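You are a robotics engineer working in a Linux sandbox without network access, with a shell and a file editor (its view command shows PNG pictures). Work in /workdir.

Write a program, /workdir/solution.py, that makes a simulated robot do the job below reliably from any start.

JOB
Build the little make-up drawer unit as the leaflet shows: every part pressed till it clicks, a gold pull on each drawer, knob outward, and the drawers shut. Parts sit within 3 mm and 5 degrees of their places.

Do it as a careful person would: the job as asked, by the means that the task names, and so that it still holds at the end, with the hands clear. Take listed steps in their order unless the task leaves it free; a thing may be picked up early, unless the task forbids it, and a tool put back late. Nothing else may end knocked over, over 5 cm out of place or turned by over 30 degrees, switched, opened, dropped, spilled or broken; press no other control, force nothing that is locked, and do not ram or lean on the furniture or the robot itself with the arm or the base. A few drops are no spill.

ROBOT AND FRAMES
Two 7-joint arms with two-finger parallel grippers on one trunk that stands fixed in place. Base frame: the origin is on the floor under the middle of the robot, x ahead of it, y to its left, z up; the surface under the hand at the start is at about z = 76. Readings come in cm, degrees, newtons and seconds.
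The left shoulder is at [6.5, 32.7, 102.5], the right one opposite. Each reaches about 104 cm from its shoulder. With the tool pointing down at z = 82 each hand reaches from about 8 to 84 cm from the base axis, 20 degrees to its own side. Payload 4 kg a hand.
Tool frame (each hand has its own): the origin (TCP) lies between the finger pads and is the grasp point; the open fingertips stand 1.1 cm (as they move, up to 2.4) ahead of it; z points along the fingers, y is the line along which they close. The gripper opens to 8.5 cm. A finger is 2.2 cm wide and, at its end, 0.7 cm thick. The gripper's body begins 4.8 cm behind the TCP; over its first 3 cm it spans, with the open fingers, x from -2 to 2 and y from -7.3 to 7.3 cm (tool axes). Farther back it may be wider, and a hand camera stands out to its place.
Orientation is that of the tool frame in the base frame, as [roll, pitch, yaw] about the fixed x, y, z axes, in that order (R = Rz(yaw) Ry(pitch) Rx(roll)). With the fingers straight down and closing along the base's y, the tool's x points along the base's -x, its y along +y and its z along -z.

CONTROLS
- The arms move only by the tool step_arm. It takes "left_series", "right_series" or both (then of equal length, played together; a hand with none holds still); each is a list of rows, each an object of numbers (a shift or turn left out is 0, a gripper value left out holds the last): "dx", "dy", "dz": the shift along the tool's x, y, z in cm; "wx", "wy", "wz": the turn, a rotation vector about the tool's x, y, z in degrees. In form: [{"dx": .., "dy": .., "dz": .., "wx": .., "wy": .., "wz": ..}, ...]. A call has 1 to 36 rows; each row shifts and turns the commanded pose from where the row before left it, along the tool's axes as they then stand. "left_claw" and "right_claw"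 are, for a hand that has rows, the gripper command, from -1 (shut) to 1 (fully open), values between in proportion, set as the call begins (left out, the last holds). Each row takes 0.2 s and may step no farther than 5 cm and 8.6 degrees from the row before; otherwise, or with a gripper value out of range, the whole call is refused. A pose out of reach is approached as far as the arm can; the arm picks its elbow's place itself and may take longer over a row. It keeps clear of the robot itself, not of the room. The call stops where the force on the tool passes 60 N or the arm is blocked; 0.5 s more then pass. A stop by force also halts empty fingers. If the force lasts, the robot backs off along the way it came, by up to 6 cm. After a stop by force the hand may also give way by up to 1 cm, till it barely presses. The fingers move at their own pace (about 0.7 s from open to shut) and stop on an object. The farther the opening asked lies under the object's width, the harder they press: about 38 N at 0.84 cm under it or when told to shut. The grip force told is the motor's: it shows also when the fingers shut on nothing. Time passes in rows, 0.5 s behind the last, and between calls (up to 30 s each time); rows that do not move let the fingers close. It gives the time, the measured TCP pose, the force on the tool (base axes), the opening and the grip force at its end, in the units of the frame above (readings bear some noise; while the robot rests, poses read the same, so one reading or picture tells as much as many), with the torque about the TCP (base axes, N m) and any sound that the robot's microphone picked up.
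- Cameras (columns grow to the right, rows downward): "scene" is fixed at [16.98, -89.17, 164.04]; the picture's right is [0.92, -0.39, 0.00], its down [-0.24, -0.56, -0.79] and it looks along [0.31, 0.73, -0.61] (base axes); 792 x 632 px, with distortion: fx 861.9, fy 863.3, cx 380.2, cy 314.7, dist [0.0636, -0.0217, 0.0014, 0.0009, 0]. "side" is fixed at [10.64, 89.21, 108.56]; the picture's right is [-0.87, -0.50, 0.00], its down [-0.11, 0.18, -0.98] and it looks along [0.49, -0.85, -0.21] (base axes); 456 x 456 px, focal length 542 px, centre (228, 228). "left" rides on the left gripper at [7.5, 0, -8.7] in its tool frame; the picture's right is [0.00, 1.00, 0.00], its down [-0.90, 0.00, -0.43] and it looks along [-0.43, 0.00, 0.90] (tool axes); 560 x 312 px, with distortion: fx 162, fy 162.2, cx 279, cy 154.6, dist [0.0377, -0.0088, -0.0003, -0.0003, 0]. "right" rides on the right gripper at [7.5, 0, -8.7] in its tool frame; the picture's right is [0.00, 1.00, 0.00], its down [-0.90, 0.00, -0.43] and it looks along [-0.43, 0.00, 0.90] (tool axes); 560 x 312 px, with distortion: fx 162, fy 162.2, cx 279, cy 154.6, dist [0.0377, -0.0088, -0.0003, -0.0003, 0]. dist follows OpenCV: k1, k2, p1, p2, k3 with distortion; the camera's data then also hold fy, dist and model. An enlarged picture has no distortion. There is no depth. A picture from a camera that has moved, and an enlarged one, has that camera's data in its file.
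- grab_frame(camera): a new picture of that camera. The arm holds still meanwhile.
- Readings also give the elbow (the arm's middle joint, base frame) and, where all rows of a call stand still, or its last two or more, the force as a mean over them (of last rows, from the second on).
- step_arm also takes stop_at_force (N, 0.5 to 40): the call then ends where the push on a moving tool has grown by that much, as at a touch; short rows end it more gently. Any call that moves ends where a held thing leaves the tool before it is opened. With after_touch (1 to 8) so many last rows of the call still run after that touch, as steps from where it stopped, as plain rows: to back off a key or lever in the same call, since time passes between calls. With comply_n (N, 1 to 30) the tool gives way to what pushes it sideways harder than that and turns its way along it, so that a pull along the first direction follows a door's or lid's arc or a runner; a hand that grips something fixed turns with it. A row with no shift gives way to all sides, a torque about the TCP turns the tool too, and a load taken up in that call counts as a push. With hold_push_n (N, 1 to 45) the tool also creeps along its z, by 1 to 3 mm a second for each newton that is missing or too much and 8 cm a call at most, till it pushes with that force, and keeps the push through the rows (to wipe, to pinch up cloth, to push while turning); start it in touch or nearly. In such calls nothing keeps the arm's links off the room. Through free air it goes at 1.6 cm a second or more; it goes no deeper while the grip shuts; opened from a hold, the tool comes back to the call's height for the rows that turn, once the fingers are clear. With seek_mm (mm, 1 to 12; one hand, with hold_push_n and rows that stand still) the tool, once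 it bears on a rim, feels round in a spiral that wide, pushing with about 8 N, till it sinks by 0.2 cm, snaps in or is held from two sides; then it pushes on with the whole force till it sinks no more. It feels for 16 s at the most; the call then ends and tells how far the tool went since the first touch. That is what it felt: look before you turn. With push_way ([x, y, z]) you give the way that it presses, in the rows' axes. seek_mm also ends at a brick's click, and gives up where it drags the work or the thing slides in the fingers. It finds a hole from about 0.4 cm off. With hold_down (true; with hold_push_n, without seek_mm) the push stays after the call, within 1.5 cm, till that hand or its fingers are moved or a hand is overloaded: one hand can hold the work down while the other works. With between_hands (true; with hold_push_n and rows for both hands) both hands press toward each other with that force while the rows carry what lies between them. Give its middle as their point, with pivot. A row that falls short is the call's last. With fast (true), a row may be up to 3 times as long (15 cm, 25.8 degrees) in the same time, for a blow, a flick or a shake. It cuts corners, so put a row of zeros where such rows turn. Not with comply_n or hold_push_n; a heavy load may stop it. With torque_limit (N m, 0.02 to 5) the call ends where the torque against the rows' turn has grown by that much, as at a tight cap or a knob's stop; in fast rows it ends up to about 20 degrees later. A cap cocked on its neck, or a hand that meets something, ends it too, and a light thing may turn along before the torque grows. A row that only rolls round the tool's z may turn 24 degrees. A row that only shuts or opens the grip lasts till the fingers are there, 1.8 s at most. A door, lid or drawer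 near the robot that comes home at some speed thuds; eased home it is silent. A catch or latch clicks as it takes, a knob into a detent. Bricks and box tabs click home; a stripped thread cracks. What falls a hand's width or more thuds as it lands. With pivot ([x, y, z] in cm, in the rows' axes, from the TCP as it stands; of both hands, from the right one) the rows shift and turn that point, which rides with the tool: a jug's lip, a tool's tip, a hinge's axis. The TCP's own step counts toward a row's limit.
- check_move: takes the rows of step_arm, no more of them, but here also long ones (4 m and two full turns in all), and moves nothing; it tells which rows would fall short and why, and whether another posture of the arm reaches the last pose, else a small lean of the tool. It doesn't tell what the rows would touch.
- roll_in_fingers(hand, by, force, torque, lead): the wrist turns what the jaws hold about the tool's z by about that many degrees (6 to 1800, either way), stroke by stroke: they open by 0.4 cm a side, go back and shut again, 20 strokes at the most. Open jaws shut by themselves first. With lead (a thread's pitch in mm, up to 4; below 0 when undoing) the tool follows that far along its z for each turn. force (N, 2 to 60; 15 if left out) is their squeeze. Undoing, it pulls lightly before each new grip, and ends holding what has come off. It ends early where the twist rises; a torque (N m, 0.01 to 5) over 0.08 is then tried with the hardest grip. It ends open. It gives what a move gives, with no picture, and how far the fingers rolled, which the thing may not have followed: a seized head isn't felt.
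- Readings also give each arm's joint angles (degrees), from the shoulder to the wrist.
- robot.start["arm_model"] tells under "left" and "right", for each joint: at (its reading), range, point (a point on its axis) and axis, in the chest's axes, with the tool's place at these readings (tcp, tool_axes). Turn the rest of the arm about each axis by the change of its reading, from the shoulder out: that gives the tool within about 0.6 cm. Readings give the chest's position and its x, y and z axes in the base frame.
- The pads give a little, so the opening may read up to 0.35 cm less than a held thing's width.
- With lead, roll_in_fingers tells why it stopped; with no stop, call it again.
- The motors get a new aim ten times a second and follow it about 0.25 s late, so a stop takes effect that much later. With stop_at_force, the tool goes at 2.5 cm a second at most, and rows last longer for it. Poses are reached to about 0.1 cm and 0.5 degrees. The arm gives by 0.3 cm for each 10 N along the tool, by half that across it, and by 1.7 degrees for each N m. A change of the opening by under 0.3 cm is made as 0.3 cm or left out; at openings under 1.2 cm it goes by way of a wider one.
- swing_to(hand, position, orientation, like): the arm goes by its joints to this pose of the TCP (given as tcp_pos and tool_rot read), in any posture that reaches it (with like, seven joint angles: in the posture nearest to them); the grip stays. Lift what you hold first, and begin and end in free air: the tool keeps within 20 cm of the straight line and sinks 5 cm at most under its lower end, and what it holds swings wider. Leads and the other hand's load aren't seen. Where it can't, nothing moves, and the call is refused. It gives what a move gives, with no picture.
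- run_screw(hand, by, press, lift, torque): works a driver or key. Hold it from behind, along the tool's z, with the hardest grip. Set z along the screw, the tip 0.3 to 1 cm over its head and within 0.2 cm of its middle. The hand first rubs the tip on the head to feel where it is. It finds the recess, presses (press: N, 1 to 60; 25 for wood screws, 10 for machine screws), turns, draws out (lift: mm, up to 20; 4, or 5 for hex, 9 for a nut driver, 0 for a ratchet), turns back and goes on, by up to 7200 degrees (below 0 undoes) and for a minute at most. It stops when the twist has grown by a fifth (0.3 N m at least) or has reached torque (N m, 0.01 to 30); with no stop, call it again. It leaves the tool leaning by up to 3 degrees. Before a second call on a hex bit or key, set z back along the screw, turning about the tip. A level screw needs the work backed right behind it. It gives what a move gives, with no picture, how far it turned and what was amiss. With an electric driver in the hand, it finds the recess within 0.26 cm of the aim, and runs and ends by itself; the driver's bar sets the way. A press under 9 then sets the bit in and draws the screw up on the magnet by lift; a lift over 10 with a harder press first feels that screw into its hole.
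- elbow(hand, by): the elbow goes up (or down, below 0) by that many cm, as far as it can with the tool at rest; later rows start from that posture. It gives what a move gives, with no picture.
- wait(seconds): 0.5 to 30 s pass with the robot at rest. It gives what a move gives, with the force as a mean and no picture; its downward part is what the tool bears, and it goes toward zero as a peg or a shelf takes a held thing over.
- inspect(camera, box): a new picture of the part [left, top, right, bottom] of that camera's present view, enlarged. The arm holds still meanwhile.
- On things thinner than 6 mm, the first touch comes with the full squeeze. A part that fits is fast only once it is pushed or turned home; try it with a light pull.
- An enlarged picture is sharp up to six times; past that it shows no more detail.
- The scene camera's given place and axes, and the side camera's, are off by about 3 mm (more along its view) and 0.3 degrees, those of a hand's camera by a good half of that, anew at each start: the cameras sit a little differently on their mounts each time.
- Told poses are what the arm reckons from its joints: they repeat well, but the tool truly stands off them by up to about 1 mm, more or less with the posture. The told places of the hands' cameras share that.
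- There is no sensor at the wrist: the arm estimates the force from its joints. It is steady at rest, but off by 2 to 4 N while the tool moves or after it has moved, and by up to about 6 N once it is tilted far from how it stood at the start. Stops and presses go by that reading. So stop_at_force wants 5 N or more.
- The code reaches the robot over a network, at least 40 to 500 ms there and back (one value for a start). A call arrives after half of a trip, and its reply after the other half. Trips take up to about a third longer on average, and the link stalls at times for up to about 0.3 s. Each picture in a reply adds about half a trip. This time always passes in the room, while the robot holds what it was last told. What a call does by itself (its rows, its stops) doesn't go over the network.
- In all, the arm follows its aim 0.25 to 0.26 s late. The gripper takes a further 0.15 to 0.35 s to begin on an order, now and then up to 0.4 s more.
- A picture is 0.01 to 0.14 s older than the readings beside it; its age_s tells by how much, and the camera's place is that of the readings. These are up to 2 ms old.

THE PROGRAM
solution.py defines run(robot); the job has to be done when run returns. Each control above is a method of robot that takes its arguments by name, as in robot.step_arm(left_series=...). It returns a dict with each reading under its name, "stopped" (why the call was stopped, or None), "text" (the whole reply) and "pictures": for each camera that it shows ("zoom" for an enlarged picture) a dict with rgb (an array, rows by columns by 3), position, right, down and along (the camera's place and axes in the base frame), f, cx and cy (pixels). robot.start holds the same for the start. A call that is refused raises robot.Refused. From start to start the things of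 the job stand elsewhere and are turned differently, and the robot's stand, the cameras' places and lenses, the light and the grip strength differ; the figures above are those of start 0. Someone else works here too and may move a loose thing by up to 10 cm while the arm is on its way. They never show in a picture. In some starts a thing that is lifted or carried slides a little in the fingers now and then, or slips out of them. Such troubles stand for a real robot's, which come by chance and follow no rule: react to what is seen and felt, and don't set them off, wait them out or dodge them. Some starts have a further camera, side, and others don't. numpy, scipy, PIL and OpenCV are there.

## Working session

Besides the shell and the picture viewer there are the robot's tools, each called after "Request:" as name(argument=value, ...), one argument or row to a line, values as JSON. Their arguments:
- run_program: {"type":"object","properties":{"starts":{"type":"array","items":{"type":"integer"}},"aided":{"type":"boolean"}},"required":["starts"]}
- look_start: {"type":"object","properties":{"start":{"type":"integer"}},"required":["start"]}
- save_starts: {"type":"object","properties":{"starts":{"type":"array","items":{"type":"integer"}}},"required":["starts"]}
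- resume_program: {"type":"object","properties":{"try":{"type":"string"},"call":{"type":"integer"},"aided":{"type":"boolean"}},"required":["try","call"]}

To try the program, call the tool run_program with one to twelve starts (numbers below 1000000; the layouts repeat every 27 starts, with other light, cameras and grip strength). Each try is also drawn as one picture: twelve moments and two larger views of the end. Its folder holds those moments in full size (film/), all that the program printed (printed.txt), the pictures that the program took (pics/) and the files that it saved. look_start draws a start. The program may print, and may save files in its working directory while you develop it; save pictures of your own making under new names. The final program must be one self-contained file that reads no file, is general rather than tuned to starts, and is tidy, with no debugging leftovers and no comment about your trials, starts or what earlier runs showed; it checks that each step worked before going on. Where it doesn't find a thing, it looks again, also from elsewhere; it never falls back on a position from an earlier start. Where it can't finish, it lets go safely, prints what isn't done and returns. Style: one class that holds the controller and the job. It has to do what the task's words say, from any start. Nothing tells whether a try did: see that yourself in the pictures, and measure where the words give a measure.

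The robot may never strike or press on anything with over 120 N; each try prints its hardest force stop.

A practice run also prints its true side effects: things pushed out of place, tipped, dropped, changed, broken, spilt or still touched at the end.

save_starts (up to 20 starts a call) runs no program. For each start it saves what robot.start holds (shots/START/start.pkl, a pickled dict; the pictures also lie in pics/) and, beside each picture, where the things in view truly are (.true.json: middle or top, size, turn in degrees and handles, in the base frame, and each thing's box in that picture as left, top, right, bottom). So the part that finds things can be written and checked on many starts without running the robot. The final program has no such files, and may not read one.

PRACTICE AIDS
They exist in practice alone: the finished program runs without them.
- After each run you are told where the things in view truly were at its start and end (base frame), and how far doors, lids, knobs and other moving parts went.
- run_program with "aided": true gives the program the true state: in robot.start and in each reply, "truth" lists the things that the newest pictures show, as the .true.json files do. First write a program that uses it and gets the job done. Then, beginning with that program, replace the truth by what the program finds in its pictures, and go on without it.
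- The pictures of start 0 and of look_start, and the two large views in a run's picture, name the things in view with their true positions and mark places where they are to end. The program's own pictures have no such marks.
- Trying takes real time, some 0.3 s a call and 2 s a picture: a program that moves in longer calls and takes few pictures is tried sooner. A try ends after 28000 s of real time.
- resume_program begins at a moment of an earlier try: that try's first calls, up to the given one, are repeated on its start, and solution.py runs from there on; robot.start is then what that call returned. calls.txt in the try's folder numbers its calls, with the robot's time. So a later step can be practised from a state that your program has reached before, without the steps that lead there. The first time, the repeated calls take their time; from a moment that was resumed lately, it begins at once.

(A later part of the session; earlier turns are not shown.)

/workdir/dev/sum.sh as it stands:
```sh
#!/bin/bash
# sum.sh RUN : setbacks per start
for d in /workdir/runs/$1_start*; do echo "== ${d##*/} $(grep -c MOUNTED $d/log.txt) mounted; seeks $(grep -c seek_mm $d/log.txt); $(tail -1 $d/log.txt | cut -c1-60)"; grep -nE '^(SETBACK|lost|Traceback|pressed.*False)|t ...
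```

Request:
run_program(
  starts=[110,120,123,124,125,132,133,134],
  aided=true,
)

```text
start 110: the program ran to its end; ended at 1328 s after 744 calls; force stops 0; side effects: none; picture: runs/035_start110/film.png
truly, at the start (base frame, cm): pink drawer middle [60.1, 10.5, 78.4], turned -90.0 degrees; pink drawer middle [72.9, 10.5, 78.4], turned -90.0 degrees; pink drawer middle [69.4, 28.0, 78.4], turned -117.0 degrees; ribbed side panel middle [72.7, -37.3, 83.0], turned -90.0 degrees; ribbed side panel middle [72.7, -42.8, 83.0], turned -90.0 degrees; plain back panel middle [74.3, -26.5, 83.0], turned -90.0 degrees; cream top tray middle [61.1, -26.5, 79.5], turned -90.0 degrees; divider middle [60.3, -40.5, 78.6], turned -90.0 degrees; gold drawer pull middle [55.2, 31.1, 77.7], turned 12.0 degrees; gold drawer pull middle [63.8, -2.1, 77.7], turned 68.0 degrees; gold drawer pull middle [57.3, -1.7, 77.7], turned 136.0 degrees; drawer kit board middle [66.5, -7.0, 77.2], turned -90.0 degrees; cream plinth middle [72.6, -7.0, 77.7], turned -90.0 degrees
truly, at the end (base frame, cm): pink drawer middle [60.5, 11.1, 78.4], turned -180.0 degrees; pink drawer middle [59.8, -7.3, 78.4], turned 92.0 degrees; pink drawer middle [69.4, 28.0, 78.4], turned -117.0 degrees; ribbed side panel middle [71.6, -1.2, 83.6], turned -88.0 degrees; ribbed side panel middle [71.9, -12.7, 83.6], turned -88.0 degrees; plain back panel middle [76.9, -6.8, 83.6], turned -88.0 degrees; cream top tray middle [61.1, -26.5, 79.5], turned -90.0 degrees; divider middle [60.3, -40.5, 78.6], turned -90.0 degrees; gold drawer pull middle [55.2, 31.1, 77.7], turned 12.0 degrees; gold drawer pull middle [72.1, 14.7, 77.7], turned -166.0 degrees; gold drawer pull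 middle [62.0, 20.1, 77.7], turned 46.0 degrees
Stopped: the fingers missed the drawer. Not done: bottom drawer, middle drawer, top drawer, top tray, divider, shutting the drawers

start 120: the program ran to its end; ended at 934 s after 650 calls; force stops 0; side effects: none; picture: runs/035_start120/film.png
truly, at the start (base frame, cm): pink drawer middle [53.5, 15.0, 78.4], turned 177.0 degrees; pink drawer middle [67.9, 25.5, 78.4], turned -90.0 degrees; pink drawer middle [68.9, 42.8, 78.4], turned 93.0 degrees; ribbed side panel middle [67.7, -22.3, 83.0], turned -90.0 degrees; ribbed side panel middle [67.7, -27.8, 83.0], turned -90.0 degrees; plain back panel middle [69.3, -11.5, 83.0], turned -90.0 degrees; cream top tray middle [55.4, -15.9, 79.5], turned -95.0 degrees; divider middle [55.3, -25.5, 78.6], turned -90.0 degrees; gold drawer pull middle [49.5, 38.4, 77.7], turned -19.0 degrees; gold drawer pull middle [47.1, 29.2, 77.2], turned 110.0 degrees; gold drawer pull middle [58.7, 36.5, 77.7], turned 154.0 degrees; drawer kit board middle [61.5, 8.0, 77.2], turned -90.0 degrees; cream plinth middle [67.6, 8.0, 77.7], turned -90.0 degrees; drawer kit leaflet middle [84.3, 8.0, 89.3], turned -90.0 degrees
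truly, at the end (base frame, cm): pink drawer middle [67.5, 8.0, 80.0], turned -89.0 degrees; pink drawer middle [67.5, 8.1, 83.5], turned -89.0 degrees; pink drawer middle [67.5, 8.0, 87.0], turned -89.0 degrees; ribbed side panel middle [67.2, 13.8, 83.6], turned -89.0 degrees; ribbed side panel middle [67.4, 2.3, 83.6], turned -89.0 degrees; plain back panel middle [72.4, 8.1, 83.6], turned -89.0 degrees; cream top tray middle [67.9, 8.0, 91.3], turned -89.0 degrees; divider middle [67.9, 8.0, 91.8], turned -89.0 degrees; gold drawer pull middle [62.3, 8.0, 84.2], turned -89.0 degrees; gold drawer pull middle [62.3, 7.9, 87.7], turned -88.0 degrees; gold drawer pull middle [62.3, 7.9, 80.7], turned -89.0 degrees

start 123: the program ran to its end; ended at 1008 s after 715 calls; force stops 0; side effects: none; picture: runs/035_start123/film.png
truly, at the start (base frame, cm): pink drawer middle [55.1, 15.5, 78.4], turned -90.0 degrees; pink drawer middle [67.9, 15.5, 78.4], turned -90.0 degrees; pink drawer middle [62.0, 36.5, 78.4], turned -77.0 degrees; ribbed side panel middle [67.7, -32.3, 83.0], turned -90.0 degrees; ribbed side panel middle [67.7, -37.8, 83.0], turned -90.0 degrees; plain back panel middle [69.3, -21.5, 83.0], turned -90.0 degrees; cream top tray middle [56.5, -22.6, 79.5], turned 3.0 degrees; divider middle [55.3, -35.5, 78.6], turned -90.0 degrees; gold drawer pull middle [52.5, 5.1, 77.7], turned 66.0 degrees; gold drawer pull middle [48.2, 27.8, 77.3], turned 69.0 degrees; gold drawer pull middle [54.6, -0.1, 77.7], turned 65.0 degrees; drawer kit board middle [61.5, -2.0, 77.2], turned -90.0 degrees; cream plinth middle [67.6, -2.0, 77.7], turned -90.0 degrees; drawer kit leaflet middle [84.3, -2.0, 89.3], turned -90.0 degrees
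truly, at the end (base frame, cm): pink drawer middle [67.7, -2.0, 83.5], turned -89.0 degrees; pink drawer middle [67.6, -2.0, 80.0], turned -90.0 degrees; pink drawer middle [67.7, -1.9, 87.0], turned -89.0 degrees; ribbed side panel middle [67.6, -7.7, 83.6], turned -89.0 degrees; ribbed side panel middle [67.4, 3.8, 83.6], turned -89.0 degrees; plain back panel middle [72.6, -1.9, 83.6], turned -89.0 degrees; cream top tray middle [68.1, -2.0, 91.3], turned -89.0 degrees; divider middle [68.1, -2.0, 91.8], turned -89.0 degrees; gold drawer pull middle [62.5, -2.0, 87.7], turned -89.0 degrees; gold drawer pull middle [62.5, -2.1, 84.2], turned -88.0 degrees; gold drawer pull middle [62.4, -2.0, 80.7], turned -90.0 degrees

start 124: the program ran to its end; ended at 1166 s after 780 calls; force stops 0; side effects: none; picture: runs/035_start124/film.png
truly, at the start (base frame, cm): pink drawer middle [52.9, 0.4, 78.4], turned 172.0 degrees; pink drawer middle [67.9, 5.5, 78.4], turned -90.0 degrees; pink drawer middle [66.5, 21.9, 78.4], turned 43.0 degrees; ribbed side panel middle [67.7, -42.3, 83.0], turned -90.0 degrees; ribbed side panel middle [67.7, -47.8, 83.0], turned -90.0 degrees; plain back panel middle [69.3, -31.5, 83.0], turned -90.0 degrees; cream top tray middle [53.6, -14.6, 79.5], turned -179.0 degrees; divider middle [55.3, -45.5, 78.6], turned -90.0 degrees; gold drawer pull middle [52.0, 25.1, 77.7], turned -20.0 degrees; gold drawer pull middle [47.0, 14.3, 77.1], turned 90.0 degrees; gold drawer pull middle [56.6, 11.3, 77.7], turned 12.0 degrees; drawer kit board middle [61.5, -12.0, 77.2], turned -90.0 degrees; cream plinth middle [67.6, -12.0, 77.7], turned -90.0 degrees
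truly, at the end (base frame, cm): pink drawer middle [66.9, -11.6, 80.0], turned -90.0 degrees; pink drawer middle [66.9, -11.6, 83.5], turned -90.0 degrees; pink drawer middle [66.9, -11.6, 87.0], turned -90.0 degrees; ribbed side panel middle [66.7, -5.8, 83.6], turned -90.0 degrees; ribbed side panel middle [66.7, -17.3, 83.6], turned -89.0 degrees; plain back panel middle [71.8, -11.6, 83.6], turned -90.0 degrees; cream top tray middle [67.3, -11.6, 91.3], turned -90.0 degrees; divider middle [67.3, -11.6, 91.8], turned -90.0 degrees; gold drawer pull middle [61.7, -11.7, 84.2], turned -90.0 degrees; gold drawer pull middle [61.7, -11.6, 87.7], turned -90.0 degrees; gold drawer pull middle [61.7, -11.7, 80.7], turned -90.0 degrees

start 125: the program ran to its end; ended at 2566 s after 1544 calls; force stops 0; side effects: none; picture: runs/035_start125/film.png
truly, at the start (base frame, cm): pink drawer middle [55.4, -13.2, 78.4], turned -83.0 degrees; pink drawer middle [62.0, 2.6, 78.4], turned -13.0 degrees; pink drawer middle [67.9, 24.2, 78.4], turned 22.0 degrees; ribbed side panel middle [67.7, -42.4, 83.0], turned -90.0 degrees; ribbed side panel middle [67.7, -47.9, 83.0], turned -90.0 degrees; plain back panel middle [69.3, -31.5, 83.0], turned -90.0 degrees; cream top tray middle [59.3, -29.1, 79.5], turned 175.0 degrees; divider middle [55.3, -45.5, 78.6], turned -90.0 degrees; gold drawer pull middle [49.3, 28.6, 77.5], turned 42.0 degrees; gold drawer pull middle [54.7, 26.4, 77.7], turned -143.0 degrees; gold drawer pull middle [68.0, 14.9, 77.7], turned -138.0 degrees; drawer kit board middle [61.5, -12.0, 77.2], turned -90.0 degrees; cream plinth middle [67.6, -12.0, 77.7], turned -90.0 degrees
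truly, at the end (base frame, cm): pink drawer middle [55.4, -13.2, 78.4], turned -83.0 degrees; pink drawer middle [62.0, 2.6, 78.4], turned -13.0 degrees; pink drawer middle [67.9, 24.2, 78.4], turned 22.0 degrees; ribbed side panel middle [66.8, -6.1, 83.6], turned -90.0 degrees; ribbed side panel middle [66.8, -17.6, 83.6], turned -90.0 degrees; plain back panel middle [69.6, -28.9, 79.9], turned -86.0 degrees; cream top tray middle [59.4, -29.1, 79.5], turned 175.0 degrees; divider middle [55.3, -45.5, 78.6], turned -90.0 degrees; gold drawer pull middle [49.3, 28.6, 77.4], turned 43.0 degrees; gold drawer pull middle [54.7, 26.4, 77.7], turned -143.0 degrees; gold drawer pull middle [68.0, 14.9, 77.7], turned -138.0 degrees
Stopped: a back is not to be found. Not done: back panel, bottom drawer, middle drawer, top drawer, top tray, divider, shutting the drawers

start 132: the program ran to its end; ended at 980 s after 617 calls; force stops 0; side effects: none; picture: runs/035_start132/film.png
truly, at the start (base frame, cm): pink drawer middle [47.6, 0.4, 78.4], turned -10.0 degrees; pink drawer middle [61.6, 11.9, 78.4], turned -87.0 degrees; pink drawer middle [63.9, 33.0, 78.4], turned -108.0 degrees; ribbed side panel middle [62.7, -37.4, 83.0], turned -90.0 degrees; ribbed side panel middle [62.7, -42.9, 83.0], turned -90.0 degrees; plain back panel middle [64.3, -26.5, 83.0], turned -90.0 degrees; cream top tray middle [53.9, -21.2, 79.5], turned -2.0 degrees; divider middle [50.3, -40.5, 78.6], turned -90.0 degrees; gold drawer pull middle [45.3, 31.7, 77.7], turned 135.0 degrees; gold drawer pull middle [42.2, 16.7, 77.1], turned -82.0 degrees; gold drawer pull middle [48.1, -11.9, 77.7], turned 30.0 degrees; drawer kit board middle [56.5, -7.0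, 77.2], turned -90.0 degrees; cream plinth middle [62.6, -7.0, 77.7], turned -90.0 degrees; drawer kit leaflet middle [79.3, -7.0, 89.3], turned -90.0 degrees
truly, at the end (base frame, cm): pink drawer middle [62.2, -6.7, 80.0], turned -89.0 degrees; pink drawer middle [62.2, -6.7, 83.5], turned -89.0 degrees; pink drawer middle [62.2, -6.7, 87.0], turned -89.0 degrees; ribbed side panel middle [61.9, -1.0, 83.6], turned -89.0 degrees; ribbed side panel middle [62.1, -12.5, 83.6], turned -89.0 degrees; plain back panel middle [67.1, -6.6, 83.6], turned -89.0 degrees; cream top tray middle [62.6, -6.7, 91.3], turned -89.0 degrees; divider middle [62.6, -6.7, 91.8], turned -89.0 degrees; gold drawer pull middle [57.0, -6.8, 80.7], turned -89.0 degrees; gold drawer pull middle [57.0, -6.8, 87.7], turned -89.0 degrees; gold drawer pull middle [57.0, -6.8, 84.2], turned -89.0 degrees

start 133: the program ran to its end; ended at 835 s after 579 calls; force stops 0; side effects: none; picture: runs/035_start133/film.png
truly, at the start (base frame, cm): pink drawer middle [52.4, -6.7, 78.4], turned 174.0 degrees; pink drawer middle [67.9, 5.5, 78.4], turned -90.0 degrees; pink drawer middle [69.1, 25.0, 78.4], turned 24.0 degrees; ribbed side panel middle [67.7, -42.4, 83.0], turned -90.0 degrees; ribbed side panel middle [67.7, -47.9, 83.0], turned -90.0 degrees; plain back panel middle [69.3, -31.5, 83.0], turned -90.0 degrees; cream top tray middle [56.1, -31.5, 79.5], turned -90.0 degrees; divider middle [55.3, -45.5, 78.6], turned -90.0 degrees; gold drawer pull middle [54.8, 3.6, 77.7], turned -144.0 degrees; gold drawer pull middle [69.0, 13.7, 77.7], turned 178.0 degrees; gold drawer pull middle [52.8, 25.9, 77.7], turned 175.0 degrees; drawer kit board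 middle [61.5, -12.0, 77.2], turned -90.0 degrees; cream plinth middle [67.6, -12.0, 77.7], turned -90.0 degrees
truly, at the end (base frame, cm): pink drawer middle [67.4, -11.7, 80.0], turned -90.0 degrees; pink drawer middle [67.4, -11.6, 83.5], turned -89.0 degrees; pink drawer middle [67.4, -11.7, 87.0], turned -89.0 degrees; ribbed side panel middle [67.2, -5.9, 83.6], turned -89.0 degrees; ribbed side panel middle [67.3, -17.4, 83.6], turned -89.0 degrees; plain back panel middle [72.4, -11.6, 83.6], turned -89.0 degrees; cream top tray middle [67.8, -11.7, 91.3], turned -89.0 degrees; divider middle [67.8, -11.7, 91.8], turned -89.0 degrees; gold drawer pull middle [62.3, -11.6, 84.2], turned -90.0 degrees; gold drawer pull middle [62.3, -11.7, 87.7], turned -89.0 degrees; gold drawer pull middle [62.3, -11.8, 80.7], turned -90.0 degrees

start 134: the program ran to its end; ended at 741 s after 577 calls; force stops 0; side effects: none; picture: runs/035_start134/film.png
truly, at the start (base frame, cm): pink drawer middle [60.1, 15.5, 78.4], turned -90.0 degrees; pink drawer middle [72.9, 15.5, 78.4], turned -90.0 degrees; pink drawer middle [68.4, 31.0, 78.4], turned -72.0 degrees; ribbed side panel middle [72.7, -32.4, 83.0], turned -90.0 degrees; ribbed side panel middle [72.7, -37.9, 83.0], turned -90.0 degrees; plain back panel middle [74.3, -21.5, 83.0], turned -90.0 degrees; cream top tray middle [61.9, -17.4, 79.5], turned -170.0 degrees; divider middle [60.3, -35.5, 78.6], turned -90.0 degrees; gold drawer pull middle [63.3, 5.1, 77.7], turned 130.0 degrees; gold drawer pull middle [55.5, 7.2, 77.7], turned -71.0 degrees; gold drawer pull middle [52.9, 36.3, 77.2], turned -87.0 degrees; drawer kit board middle [66.5, -2.0, 77.2], turned -90.0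 degrees; cream plinth middle [72.6, -2.0, 77.7], turned -90.0 degrees
truly, at the end (base frame, cm): pink drawer middle [72.4, -2.2, 83.5], turned -90.0 degrees; pink drawer middle [72.4, -2.2, 87.0], turned -90.0 degrees; pink drawer middle [72.4, -2.1, 80.0], turned -90.0 degrees; ribbed side panel middle [72.1, 3.6, 83.6], turned -90.0 degrees; ribbed side panel middle [72.2, -7.9, 83.6], turned -90.0 degrees; plain back panel middle [77.3, -2.1, 83.6], turned -90.0 degrees; cream top tray middle [72.8, -2.1, 91.3], turned -90.0 degrees; divider middle [72.8, -2.1, 91.8], turned -89.0 degrees; gold drawer pull middle [67.2, -2.1, 80.7], turned -90.0 degrees; gold drawer pull middle [67.2, -2.2, 84.2], turned -90.0 degrees; gold drawer pull middle [67.2, -2.2, 87.7], turned -90.0 degrees
```

```bash
cd /workdir && bash dev/sum.sh 035 150
```

```text
== 035_start110 4 mounted; seeks 0; DONE 107.65
364:pressed [-2.6  1.8 24.7] False
376:pressed [-4.2  1.3 28.8] False
437:SETBACK the drawer is not where it was
489:SETBACK the fingers missed the drawer
532:SETBACK the fingers missed the drawer
572:SETBACK the drawer is not where it was
598:SETBACK the fingers missed the drawer
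624:SETBACK the fingers missed the drawer
650:SETBACK the fingers missed the drawer
676:SETBACK the fingers missed the drawer
702:SETBACK the fingers missed the drawer
744:SETBACK the fingers missed the drawer
== 035_start120 8 mounted; seeks 0; DONE 61.88
725:  #488 r t=850.0 n=3  stopped in row 3 (right hand): the held thing left the tool; the commanded pose is now the measured one 
726:SETBACK the divider slipped out of the fingers
== 035_start123 8 mounted; seeks 1; DONE 101.96
39:lost side 1
40:lost side 2
133:lost back
311:SETBACK the pull is not where it was
== 035_start124 8 mounted; seeks 1; DONE 124.83
427:  #295 l t=490.2 n=4  stopped in row 4 (left hand): the held thing left the tool; the commanded pose is now the measured one 
428:SETBACK the drawer slipped out of the fingers
543:SETBACK the pull is not where it was
570:SETBACK the pull is not where it was
598:SETBACK the fingers missed the pull
639:SETBACK the pull is not where it was
== 035_start125 2 mounted; seeks 0; DONE 492.49
183:  #133 r t=288.9 n=8  stopped in row 6 (right hand): the held thing left the tool; the commanded pose is now the measured one 
184:SETBACK the back slipped out of the fingers
224:lost tray
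256:lost plinth
257:lost tray
307:SETBACK a back is not to be found
352:lost tray
384:lost plinth
385:lost tray
434:SETBACK a back is not to be found
479:lost tray
531:lost plinth
558:SETBACK a back is not to be found
572:lost plinth
603:lost tray
605:lost plinth
643:lost tray
687:SETBACK a back is not to be found
701:lost plinth
738:lost tray
770:lost plinth
771:lost tray
821:SETBACK a back is not to be found
835:lost plinth
872:lost tray
904:lost tray
943:SETBACK a back is not to be found
988:lost tray
1020:lost plinth
1021:lost tray
1065:SETBACK a back is not to be found
1110:lost tray
1142:lost plinth
1164:SETBACK a back is not to be found
1205:lost tray
1238:lost plinth
1239:lost tray
1283:SETBACK a back is not to be found
== 035_start132 8 mounted; seeks 0; DONE 64.45
== 035_start133 8 mounted; seeks 2; DONE 50.31
== 035_start134 8 mounted; seeks 0; DONE 54.41
```

```bash
cd /workdir && sed -n 330,490p runs/035_start110/log.txt | cut -c1-230
```

```text
  #241 l t=530.2 n=7 {'stop_at_force': 12} p=[77.05, 21.74, 79.47] r=[-180.0, 30.0, 90.3] F=[-1.3, 2.0, 0.1] w=4.2 q=[-10, 78, -35, 28, 4, 77, -90]  
  #242 l t=532.4 n=5 {'left_claw': -1.0} p=[77.05, 21.74, 79.52] r=[179.9, 30.0, 90.3] F=[-1.1, 2.1, 2.3] w=2.4 q=[-10, 78, -35, 28, 4, 77, -90]  
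  #243 l t=534.0 n=4  p=[76.99, 21.74, 80.86] r=[179.9, 30.0, 90.3] F=[0.2, 1.1, 0.5] w=2.4 q=[-10, 76, -35, 28, 4, 78, -90]  
  #244 l t=541.5 n=32  p=[60.6, -4.53, 84.12] r=[-180.0, 29.8, 90.2] F=[-0.8, 0.4, 1.0] w=2.4 q=[5, 57, -35, 72, 3, 44, -115]  
  #245 view 79 l bottom drawer
  #246 view 80 l bottom drawer
measure drawer 1 2 [ 0.05 -0.15  0.16 -0.06  0.04  0.19] 0.93053156
  #247 view 81 r bottom drawer
measure drawer 1 1 [ 0.19 -0.11  0.14  0.01 -0.07 -0.1 ] 0.70669204
  #248 view 82 r bottom drawer
measure pull 1 2 [ 0.1  -0.05 -0.34  0.07 -2.29 -0.14] 0.7287428
  #249 l t=544.6 n=3  p=[60.71, -4.99, 83.7] r=[179.7, 27.5, 90.1] F=[0.0, -0.5, 0.5] w=2.4 q=[8, 57, -33, 70, 4, 45, -117]  
  #250 view 83 l bottom drawer
  #251 view 84 l bottom drawer
measure drawer 1 2 [-0.02  0.01  0.01 -0.02 -0.02 -0.04] 0.9641594
  #252 view 85 r bottom drawer
measure drawer 1 1 [ 0.19 -0.15  0.11  0.    0.01 -0.1 ] 0.75599796
  #253 view 86 r bottom drawer
measure pull 1 2 [ 0.03 -0.03  0.02  0.05 -0.18 -0.07] 0.7247383
  #254 l t=547.4 n=2  p=[60.73, -4.99, 83.33] r=[-179.8, 27.3, 90.4] F=[1.0, 0.4, 1.2] w=2.4 q=[8, 57, -33, 70, 4, 46, -117]  
creep [ 0.19  0.06  0.13 -0.37  0.17 -0.2 ]
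  #255 l t=548.5 n=2  p=[60.67, -4.86, 83.21] r=[179.6, 27.5, 90.1] F=[0.2, 0.6, 0.5] w=2.4 q=[8, 57, -33, 71, 4, 44, -116]  
creep [ 0.06  0.02 -0.05  0.17 -0.03 -0.17]
  #256 l t=549.7 n=2  p=[60.66, -4.73, 82.84] r=[179.7, 27.5, 90.1] F=[0.1, 0.1, 0.7] w=2.4 q=[8, 57, -33, 71, 4, 44, -116]  
creep [-0.07  0.01  0.07  0.08 -0.03 -0.12]
  #257 l t=550.9 n=2  p=[60.62, -4.82, 82.76] r=[179.7, 27.5, 89.6] F=[-0.1, 0.5, 0.3] w=2.4 q=[8, 58, -33, 71, 4, 44, -116]  
creep [ 0.02 -0.03 -0.05  0.08 -0.03  0.38]
  #258 l t=552.4 n=4  p=[60.62, -4.82, 81.83] r=[179.6, 27.5, 89.6] F=[0.1, 1.0, 1.6] w=2.4 q=[8, 58, -33, 71, 4, 43, -116]  
  #259 l t=553.8 n=3  p=[60.64, -4.82, 81.41] r=[179.7, 27.5, 89.6] F=[-0.2, 1.7, 1.3] w=2.4 q=[8, 59, -33, 71, 4, 43, -115]  
  #260 l t=555.2 n=3  p=[60.66, -4.76, 81.08] r=[179.6, 27.5, 89.6] F=[0.0, 1.7, 3.3] w=2.4 q=[8, 59, -33, 72, 4, 42, -115]  
  #261 l t=556.7 n=3  p=[60.68, -4.76, 81.03] r=[179.8, 27.5, 89.7] F=[-0.5, 0.8, 8.5] w=2.4 q=[8, 59, -33, 71, 4, 43, -115]  
  #262 l t=558.1 n=3  p=[60.68, -4.75, 81.02] r=[179.7, 27.5, 89.7] F=[-2.5, 2.2, 14.3] w=2.4 q=[8, 59, -32, 71, 4, 42, -115]  
  #263 l t=559.4 n=3  p=[60.7, -4.79, 81.0] r=[179.5, 27.6, 89.6] F=[-2.5, 2.2, 19.1] w=2.4 q=[8, 59, -32, 71, 3, 42, -115]  
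  #264 l t=560.8 n=3  p=[60.71, -4.76, 80.99] r=[179.4, 27.8, 89.5] F=[-2.6, 1.3, 25.2] w=2.4 q=[7, 59, -34, 72, 5, 42, -116]  
pressed [-2.6  1.8 24.7] False
  #265 l t=562.6 n=5  p=[60.76, -4.88, 81.0] r=[179.5, 27.5, 89.6] F=[-1.1, 2.9, 3.8] w=2.4 q=[8, 59, -33, 71, 4, 42, -116]  
  #266 l t=564.6 n=6  p=[60.85, -5.05, 84.52] r=[179.5, 27.6, 89.6] F=[-1.1, 1.7, 0.2] w=2.4 q=[8, 56, -33, 70, 3, 46, -116]  
  #267 l t=565.9 n=3  p=[60.78, -4.94, 84.62] r=[179.7, 27.0, 89.8] F=[-1.2, 1.7, -0.2] w=2.4 q=[8, 56, -33, 69, 3, 47, -117]  
  #268 view 87 l bottom drawer
lifts along [np.float32(0.2815881), np.float32(0.76904345)]
  #269 l t=569.0 n=9 {'stop_at_force': 12} p=[60.8, -4.93, 81.02] r=[179.7, 27.0, 89.7] F=[-0.5, -0.4, 0.9] w=2.4 q=[8, 59, -34, 71, 6, 43, -117]  
  #270 l t=570.3 n=3  p=[60.8, -4.94, 81.02] r=[179.6, 27.2, 89.6] F=[-1.5, -0.4, 7.4] w=2.4 q=[8, 59, -34, 71, 6, 43, -117]  
  #271 l t=571.7 n=3  p=[60.81, -5.02, 80.98] r=[179.4, 27.2, 89.6] F=[-2.1, 0.5, 13.1] w=2.4 q=[8, 59, -34, 71, 6, 43, -117]  
  #272 l t=573.0 n=3  p=[60.83, -5.06, 80.97] r=[179.3, 27.3, 89.5] F=[-2.7, 0.3, 18.0] w=2.4 q=[8, 59, -34, 71, 6, 42, -117]  
  #273 l t=574.4 n=3  p=[60.84, -5.07, 80.96] r=[179.1, 27.4, 89.5] F=[-1.9, 0.4, 24.1] w=2.4 q=[8, 59, -34, 71, 6, 42, -117]  
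  #274 l t=575.8 n=3  p=[60.85, -5.11, 80.97] r=[179.0, 27.4, 89.4] F=[-4.2, 0.8, 29.3] w=2.4 q=[8, 59, -34, 71, 5, 42, -116]  
pressed [-4.2  1.3 28.8] False
  #275 l t=577.7 n=6  p=[60.87, -5.09, 80.99] r=[179.1, 27.3, 89.5] F=[-0.4, -0.4, 1.9] w=2.4 q=[8, 59, -33, 71, 5, 42, -116]  
MOUNTED pull 1 [-0.29 -0.23  0.13 -0.61 -0.16 -0.2 ]
  #276 l t=579.7 n=4 {'left_claw': -0.17647058823529416} p=[60.85, -5.1, 80.97] r=[179.1, 27.3, 89.5] F=[-1.1, -0.6, 0.5] w=3.48 q=[8, 59, -33, 71, 5, 42, -116]  
  #277 l t=581.6 n=6  p=[60.82, -3.05, 84.99] r=[179.1, 27.3, 89.5] F=[-0.9, 0.6, -0.2] w=3.48 q=[6, 55, -34, 72, 4, 46, -116]  
  #278 view 88 l bottom drawer
measure drawer 1 1 [ 0.23 -0.16 -0.    0.09  0.03 -0.32] 0.77192223
PLAN drawer 1 left 0.35 0.9 [ -0.36   5.25   3.39   0.   165.     0.  ]
  #279 l t=589.9 n=33 {'left_claw': -0.5058823529411764} p=[55.48, -1.19, 84.48] r=[-179.9, 15.2, -90.0] F=[-1.3, -0.2, -0.3] w=2.09 q=[24, 66, -50, 51, 52, 92, 28]  
  #280 view 89 l bottom drawer
measure drawer 1 1 [ 0.06  0.13 -0.01 -0.37 -0.07 -0.26] 0.6060078
  #281 l t=593.3 n=7 {'stop_at_force': 12} p=[55.53, 0.15, 80.17] r=[179.8, 14.8, -90.1] F=[0.0, 0.6, -0.8] w=2.09 q=[22, 68, -49, 56, 53, 86, 26]  
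  #282 l t=595.7 n=5 {'left_claw': -1.0} p=[55.55, 0.14, 80.19] r=[179.9, 14.8, -90.1] F=[-0.4, 0.5, -0.6] w=0.29 q=[22, 68, -49, 56, 53, 86, 26]  
  #283 l t=597.2 n=4  p=[55.58, 0.14, 82.08] r=[179.8, 14.8, -90.2] F=[-0.7, 1.0, -0.6] w=0.29 q=[22, 66, -49, 55, 52, 88, 27]  
  #284 l t=604.4 n=30  p=[59.55, -1.56, 82.49] r=[179.6, 15.0, -179.6] F=[0.3, 0.2, -1.1] w=0.29 q=[10, 64, -62, 75, 72, 69, 101]  
  #285 view 90 l bottom drawer
measure drawer 1 1 [ 0.07 -0.04 -0.05 -0.53  0.04 -0.19] 0.6250925
  #286 l t=607.1 n=8 {'stop_at_force': 10} p=[59.69, -1.56, 80.17] r=[-179.9, 14.9, -179.5] F=[0.9, -0.7, 2.9] w=0.29 q=[10, 66, -60, 76, 73, 67, 100]  
  #287 l t=609.1 n=4 {'left_claw': -0.6705882352941176} p=[59.66, -1.51, 80.03] r=[-179.9, 14.9, -179.5] F=[0.5, 1.4, 1.2] w=1.39 q=[10, 66, -60, 76, 73, 67, 100]  
  #288 l t=610.9 n=5  p=[58.48, -1.57, 84.34] r=[-179.9, 14.9, -179.5] F=[0.5, 0.8, -0.1] w=1.39 q=[10, 62, -63, 76, 70, 70, 101]  
PLAN drawer 1 left 1.03 0.9 [  -7.31   -0.      3.9  -171.67    0.    -54.13]
  #289 l t=618.1 n=28 {'left_claw': -0.0117647058823529} p=[50.02, -6.9, 84.41] r=[-179.5, -35.0, 0.3] F=[-1.4, 1.6, 1.0] w=4.2 q=[35, 48, -35, 98, 80, 54, -117]  
  #290 view 91 l bottom drawer
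measure drawer 1 1 [-0.03  0.11 -0.05  0.03  0.4   0.11] 0.76206297
  #291 l t=621.5 n=8 {'stop_at_force': 12} p=[52.58, -6.74, 80.74] r=[-179.7, -34.3, 0.4] F=[-1.8, 0.9, -0.3] w=4.2 q=[34, 52, -33, 95, 84, 52, -117]  
  #292 l t=623.9 n=5 {'left_claw': -1.0} p=[52.58, -6.75, 80.76] r=[-179.7, -34.3, 0.4] F=[-1.8, 0.9, 0.1] w=2.4 q=[34, 52, -33, 95, 84, 52, -117]  
  #293 l t=625.4 n=4  p=[52.64, -6.78, 82.57] r=[-179.7, -34.3, 0.4] F=[0.1, 1.6, -1.1] w=2.4 q=[33, 50, -34, 95, 82, 53, -114]  
  #294 l t=627.5 n=5  p=[52.18, -6.89, 82.39] r=[180.0, -34.7, 0.6] F=[1.4, 1.9, 0.3] w=2.4 q=[34, 50, -34, 96, 83, 53, -116]  
  #295 l t=628.9 n=3  p=[52.18, -6.89, 82.4] r=[180.0, -34.7, 0.6] F=[1.2, 1.9, 0.4] w=2.4 q=[34, 50, -34, 96, 83, 53, -116]  
  #296 view 92 l bottom drawer
  #297 view 93 l bottom drawer
measure plinth 2 [ 0.13  0.11 -0.03  0.12  0.09 -0.39] 0.7688254
  #298 view 94 r bottom drawer
measure plinth 1 [ 0.09  0.22  0.07  0.17 -0.01 -0.1 ] 0.56784827
  #299 view 95 r bottom drawer
measure drawer 1 2 [-0.59 -0.08  1.58  0.02 -0.5   0.18] 0.5930161
  #300 l t=632.3 n=5  p=[53.37, -6.73, 84.0] r=[-179.8, -35.4, 0.0] F=[0.1, 1.7, 0.7] w=2.4 q=[33, 49, -34, 95, 82, 53, -113]  
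  #301 view 96 l bottom drawer
  #302 view 97 l bottom drawer
measure plinth 2 [ 0.02 -0.01  0.03  0.02 -0.04 -0.2 ] 0.7931738
  #303 view 98 r bottom drawer
measure plinth 1 [-0.01  0.16  0.09  0.16  0.03  0.22] 0.5621503
  #304 view 99 r bottom drawer
measure drawer 1 2 [-0.37 -0.    0.19  0.1  -1.15 -0.03] 0.22123484
  #305 l t=636.3 n=6  p=[54.89, -6.61, 85.62] r=[-179.5, -36.0, -0.2] F=[0.9, 1.8, 0.0] w=2.4 q=[32, 48, -34, 92, 80, 53, -109]  
creep [-0.05 -0.08  0.   -0.19 -0.13 -0.04]
  #306 l t=637.5 n=2  p=[55.22, -6.64, 85.59] r=[-179.4, -36.0, -0.2] F=[0.8, 1.4, 0.0] w=2.4 q=[32, 49, -34, 92, 80, 53, -109]  
creep [ 0.02 -0.07  0.04 -0.27 -0.13 -0.1 ]
  #307 l t=638.7 n=2  p=[55.52, -6.71, 85.57] r=[-179.4, -36.0, -0.2] F=[1.0, 1.0, -0.8] w=2.4 q=[32, 49, -34, 92, 80, 53, -108]  
creep [ 0.02  0.    0.06 -0.27 -0.13 -0.1 ]
  #308 l t=639.8 n=2  p=[55.83, -6.66, 85.63] r=[-179.8, -36.5, -0.5] F=[0.7, 1.2, -1.8] w=2.4 q=[31, 49, -34, 92, 81, 52, -109]  
creep [-0.05  0.06 -0.06  0.06  0.37  0.44]
  #309 l t=641.6 n=5  p=[57.02, -6.63, 85.63] r=[-179.7, -36.5, -0.5] F=[-0.8, 1.3, -0.6] w=2.4 q=[31, 49, -34, 90, 80, 52, -107]  
follow [ 0.04 -0.01  0.06  0.02 -0.37 -0.38] [-0.8  1.3 -0.6]
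  #310 view 100 l bottom drawer
  #311 view 101 l bottom drawer
measure plinth 2 [ 0.01 -0.02  0.06 -0.01 -0.26 -0.03] 0.71924466
  #312 view 102 r bottom drawer
measure plinth 1 [0.02 0.19 0.01 0.15 0.19 0.12] 0.52751464
  #313 view 103 r bottom drawer
measure drawer 1 2 [ 0.82  0.   -0.13 -0.19  3.55  0.05] 0.14448914
SETBACK the drawer is not where it was
  #314 l t=645.8 n=6  p=[53.39, -6.68, 85.67] r=[-179.7, -36.5, -0.5] F=[-0.1, 0.6, 1.0] w=2.4 q=[33, 48, -35, 95, 81, 54, -112]  
  #315 l t=655.1 n=34  p=[72.36, 13.24, 85.94] r=[180.0, -36.1, -89.5] F=[-1.1, 1.3, -0.5] w=2.4 q=[-18, 82, -88, 48, 51, 75, 63]  
  #316 view 104 l bottom drawer
measure drawer 1 1 [ 0.66 -0.01  0.88  0.22 -1.86  0.01] 0.27696356
  #317 l t=658.2 n=8 {'stop_at_force': 10} p=[72.4, 13.2, 83.42] r=[179.9, -36.1, -89.5] F=[0.4, 0.8, -1.4] w=2.4 q=[-19, 84, -86, 49, 51, 73, 64]  
  #318 l t=660.1 n=4 {'left_claw': -0.17647058823529416} p=[72.41, 13.19, 83.45] r=[179.9, -36.1, -89.5] F=[0.4, 0.9, -1.4] w=3.48 q=[-19, 84, -86, 49, 51, 73, 64]  
  #319 l t=662.1 n=6  p=[72.37, 15.83, 87.07] r=[179.9, -36.2, -89.5] F=[-1.2, 0.4, 0.8] w=3.48 q=[-20, 81, -87, 48, 49, 77, 65]  
  #320 l t=667.2 n=20  p=[57.56, 3.06, 107.57] r=[179.9, -14.7, 0.3] F=[-1.2, 1.6, -0.6] w=3.48 q=[9, 41, -59, 60, 47, 87, -57]  
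  #321 view 105 l bottom drawer
  #322 l t=670.6 n=10  p=[57.47, 24.05, 107.49] r=[179.9, -14.7, 0.3] F=[-1.4, -1.6, -0.5] w=3.48 q=[-27, 33, -68, 79, 40, 77, -40]  
  #323 view 106 l bottom drawer
  #324 l t=675.9 n=16 {'left_claw': -1.0} p=[42.46, 30.9, 105.52] r=[173.1, 18.7, 69.2] F=[0.0, -0.9, -0.9] w=0.0 q=[-63, 23, -70, 96, 2, 74, -76]  
  #325 r t=680.1 n=16  p=[57.57, -16.9, 107.69] r=[179.9, -15.1, 0.1] F=[-3.2, 2.8, 0.1] w=0.0 q=[5, 23, -24, 76, 17, 70, -30]  
  #326 view 107 r bottom drawer
  #327 r t=683.6 n=10  p=[57.56, -37.93, 107.69] r=[179.9, -15.1, 0.1] F=[-2.2, 0.6, 2.1] w=0.0 q=[-23, 19, -23, 81, 8, 66, 0]  
  #328 view 108 r bottom drawer
measure plinth 4 [-0.05  0.01 -0.04  0.    0.07 -0.1 ] 0.67978805
  #329 r t=691.5 n=16 {'right_claw': -1.0} p=[42.59, -44.93, 105.63] r=[-172.9, 18.7, -68.7] F=[-2.6, 0.9, 2.4] w=0.0 q=[-38, 18, -8, 87, -15, 86, -38]  
  #330 l t=695.8 n=16  p=[47.87, -12.85, 98.9] r=[180.0, -14.6, 0.4] F=[-1.0, -0.5, 0.6] w=0.0 q=[32, 48, -51, 62, 49, 82, -77]  
  #331 view 109 l bottom drawer
  #332 l t=698.8 n=8  p=[53.87, -0.89, 98.87] r=[179.9, -14.8, 0.3] F=[-1.4, 0.8, 0.0] w=0.0 q=[13, 42, -55, 74, 48, 74, -69]  
  #333 view 110 l bottom drawer
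examined drawer 1 [59.8  -6.8  76.65  0.    0.    0.  ] [  59.85   -6.77   76.78   -1.75   -0.49 -179.93] 0.51016223
  #334 l t=702.5 n=6  p=[47.64, -4.08, 98.88] r=[179.9, -14.8, 0.3] F=[-0.3, 1.8, -0.4] w=0.0 q=[18, 39, -54, 79, 46, 73, -77]  
  #335 view 111 l bottom drawer
  #336 l t=705.5 n=8  p=[53.64, 7.94, 98.8] r=[179.9, -14.8, 0.3] F=[-0.2, 3.2, 0.6] w=0.0 q=[-1, 37, -58, 86, 45, 68, -64]  
  #337 view 112 l bottom drawer
examined drawer 1 [ 59.6    2.    76.65   0.     0.   -90.  ] [ 58.9    2.09  76.28  -5.75  -6.56 -90.14] 0.3017677
  #338 l t=711.1 n=16 {'left_claw': -1.0} p=[42.46, 31.0, 105.55] r=[172.9, 18.9, 68.9] F=[0.5, 1.2, -0.4] w=0.0 q=[-63, 23, -69, 96, 1, 74, -74]  
  #339 r t=715.3 n=16  p=[45.19, -57.54, 98.87] r=[179.9, -15.0, 0.1] F=[-3.8, 1.8, 1.6] w=0.0 q=[-52, 17, -18, 100, -4, 51, 38]  
  #340 view 113 r bottom drawer
  #341 r t=718.4 n=8  p=[51.19, -45.52, 98.94] r=[179.9, -15.0, 0.1] F=[-4.9, 1.8, 2.6] w=0.0 q=[-34, 17, -19, 101, 2, 49, 15]  
  #342 view 114 r bottom drawer
examined drawer 1 [ 57.2  -51.6   76.65   0.     0.    -6.  ] [ 56.83 -52.38  75.95  -9.8    5.97   0.75] 0.23854297
  #343 r t=722.6 n=9  p=[44.95, -62.12, 98.86] r=[179.9, -15.0, 0.1] F=[-2.9, 2.4, 0.6] w=0.0 q=[-57, 21, -19, 95, -4, 54, 42]  
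  #344 view 115 r bottom drawer
  #345 r t=725.6 n=8  p=[51.0, -50.12, 98.89] r=[179.9, -15.0, 0.1] F=[-3.4, 1.8, 1.6] w=0.0 q=[-39, 19, -19, 98, 1, 50, 22]  
  #346 view 116 r bottom drawer
examined drawer 1 [ 57.   -56.2   76.65   0.     0.     0.  ] [ 56.93 -56.98  76.57  -1.09   4.14  -0.18] 0.20294447
  #347 r t=732.7 n=16 {'right_claw': -1.0} p=[42.59, -44.88, 105.63] r=[-173.1, 18.8, -69.0] F=[-4.2, 2.6, -0.8] w=0.0 q=[-36, 18, -6, 87, -15, 86, -38]  
  #348 l t=737.0 n=16  p=[47.96, -12.8, 98.86] r=[-179.9, -14.8, 0.2] F=[-2.2, 1.5, 0.8] w=0.0 q=[32, 47, -50, 62, 48, 81, -76]  
  #349 view 117 l bottom drawer
  #350 l t=740.0 n=8  p=[53.96, -0.74, 98.86] r=[179.9, -14.7, 0.1] F=[-0.2, -0.2, 0.8] w=0.0 q=[13, 42, -54, 74, 47, 74, -68]  
  #351 view 118 l bottom drawer
examined drawer 1 [59.81 -6.7  77.18  1.45  5.05  0.83] [59.84 -6.76 76.74 -0.1   1.02  0.1 ] 0.58688194
PLAN drawer 1 left 0.99 0.9 [  -7.31   -0.      3.9  -171.67    0.    -54.13]
  #352 l t=744.8 n=9 {'left_claw': -0.0117647058823529} p=[50.07, -6.89, 84.5] r=[179.6, -33.9, 0.5] F=[1.0, 1.7, -0.9] w=4.2 q=[34, 47, -35, 98, 79, 53, -115]  
  #353 view 119 l bottom drawer
measure drawer 1 1 [ 0.05  0.03  0.03  0.07 -0.45  0.11] 0.578931
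  #354 l t=748.3 n=8 {'stop_at_force': 12} p=[52.66, -6.86, 80.72] r=[179.6, -33.9, 0.5] F=[-0.1, -0.1, 0.6] w=4.2 q=[34, 52, -32, 96, 83, 50, -117]  
  #355 l t=750.6 n=5 {'left_claw': -1.0} p=[52.67, -6.89, 80.73] r=[180.0, -34.1, 0.3] F=[0.2, 0.6, 1.6] w=0.0 q=[34, 52, -32, 95, 84, 51, -117]  
SETBACK the fingers missed the drawer
  #356 l t=752.8 n=4 {'left_claw': -0.17647058823529416} p=[52.66, -6.88, 80.72] r=[180.0, -34.1, 0.3] F=[0.4, 0.5, 1.6] w=3.48 q=[34, 52, -32, 95, 84, 51, -117]  
```

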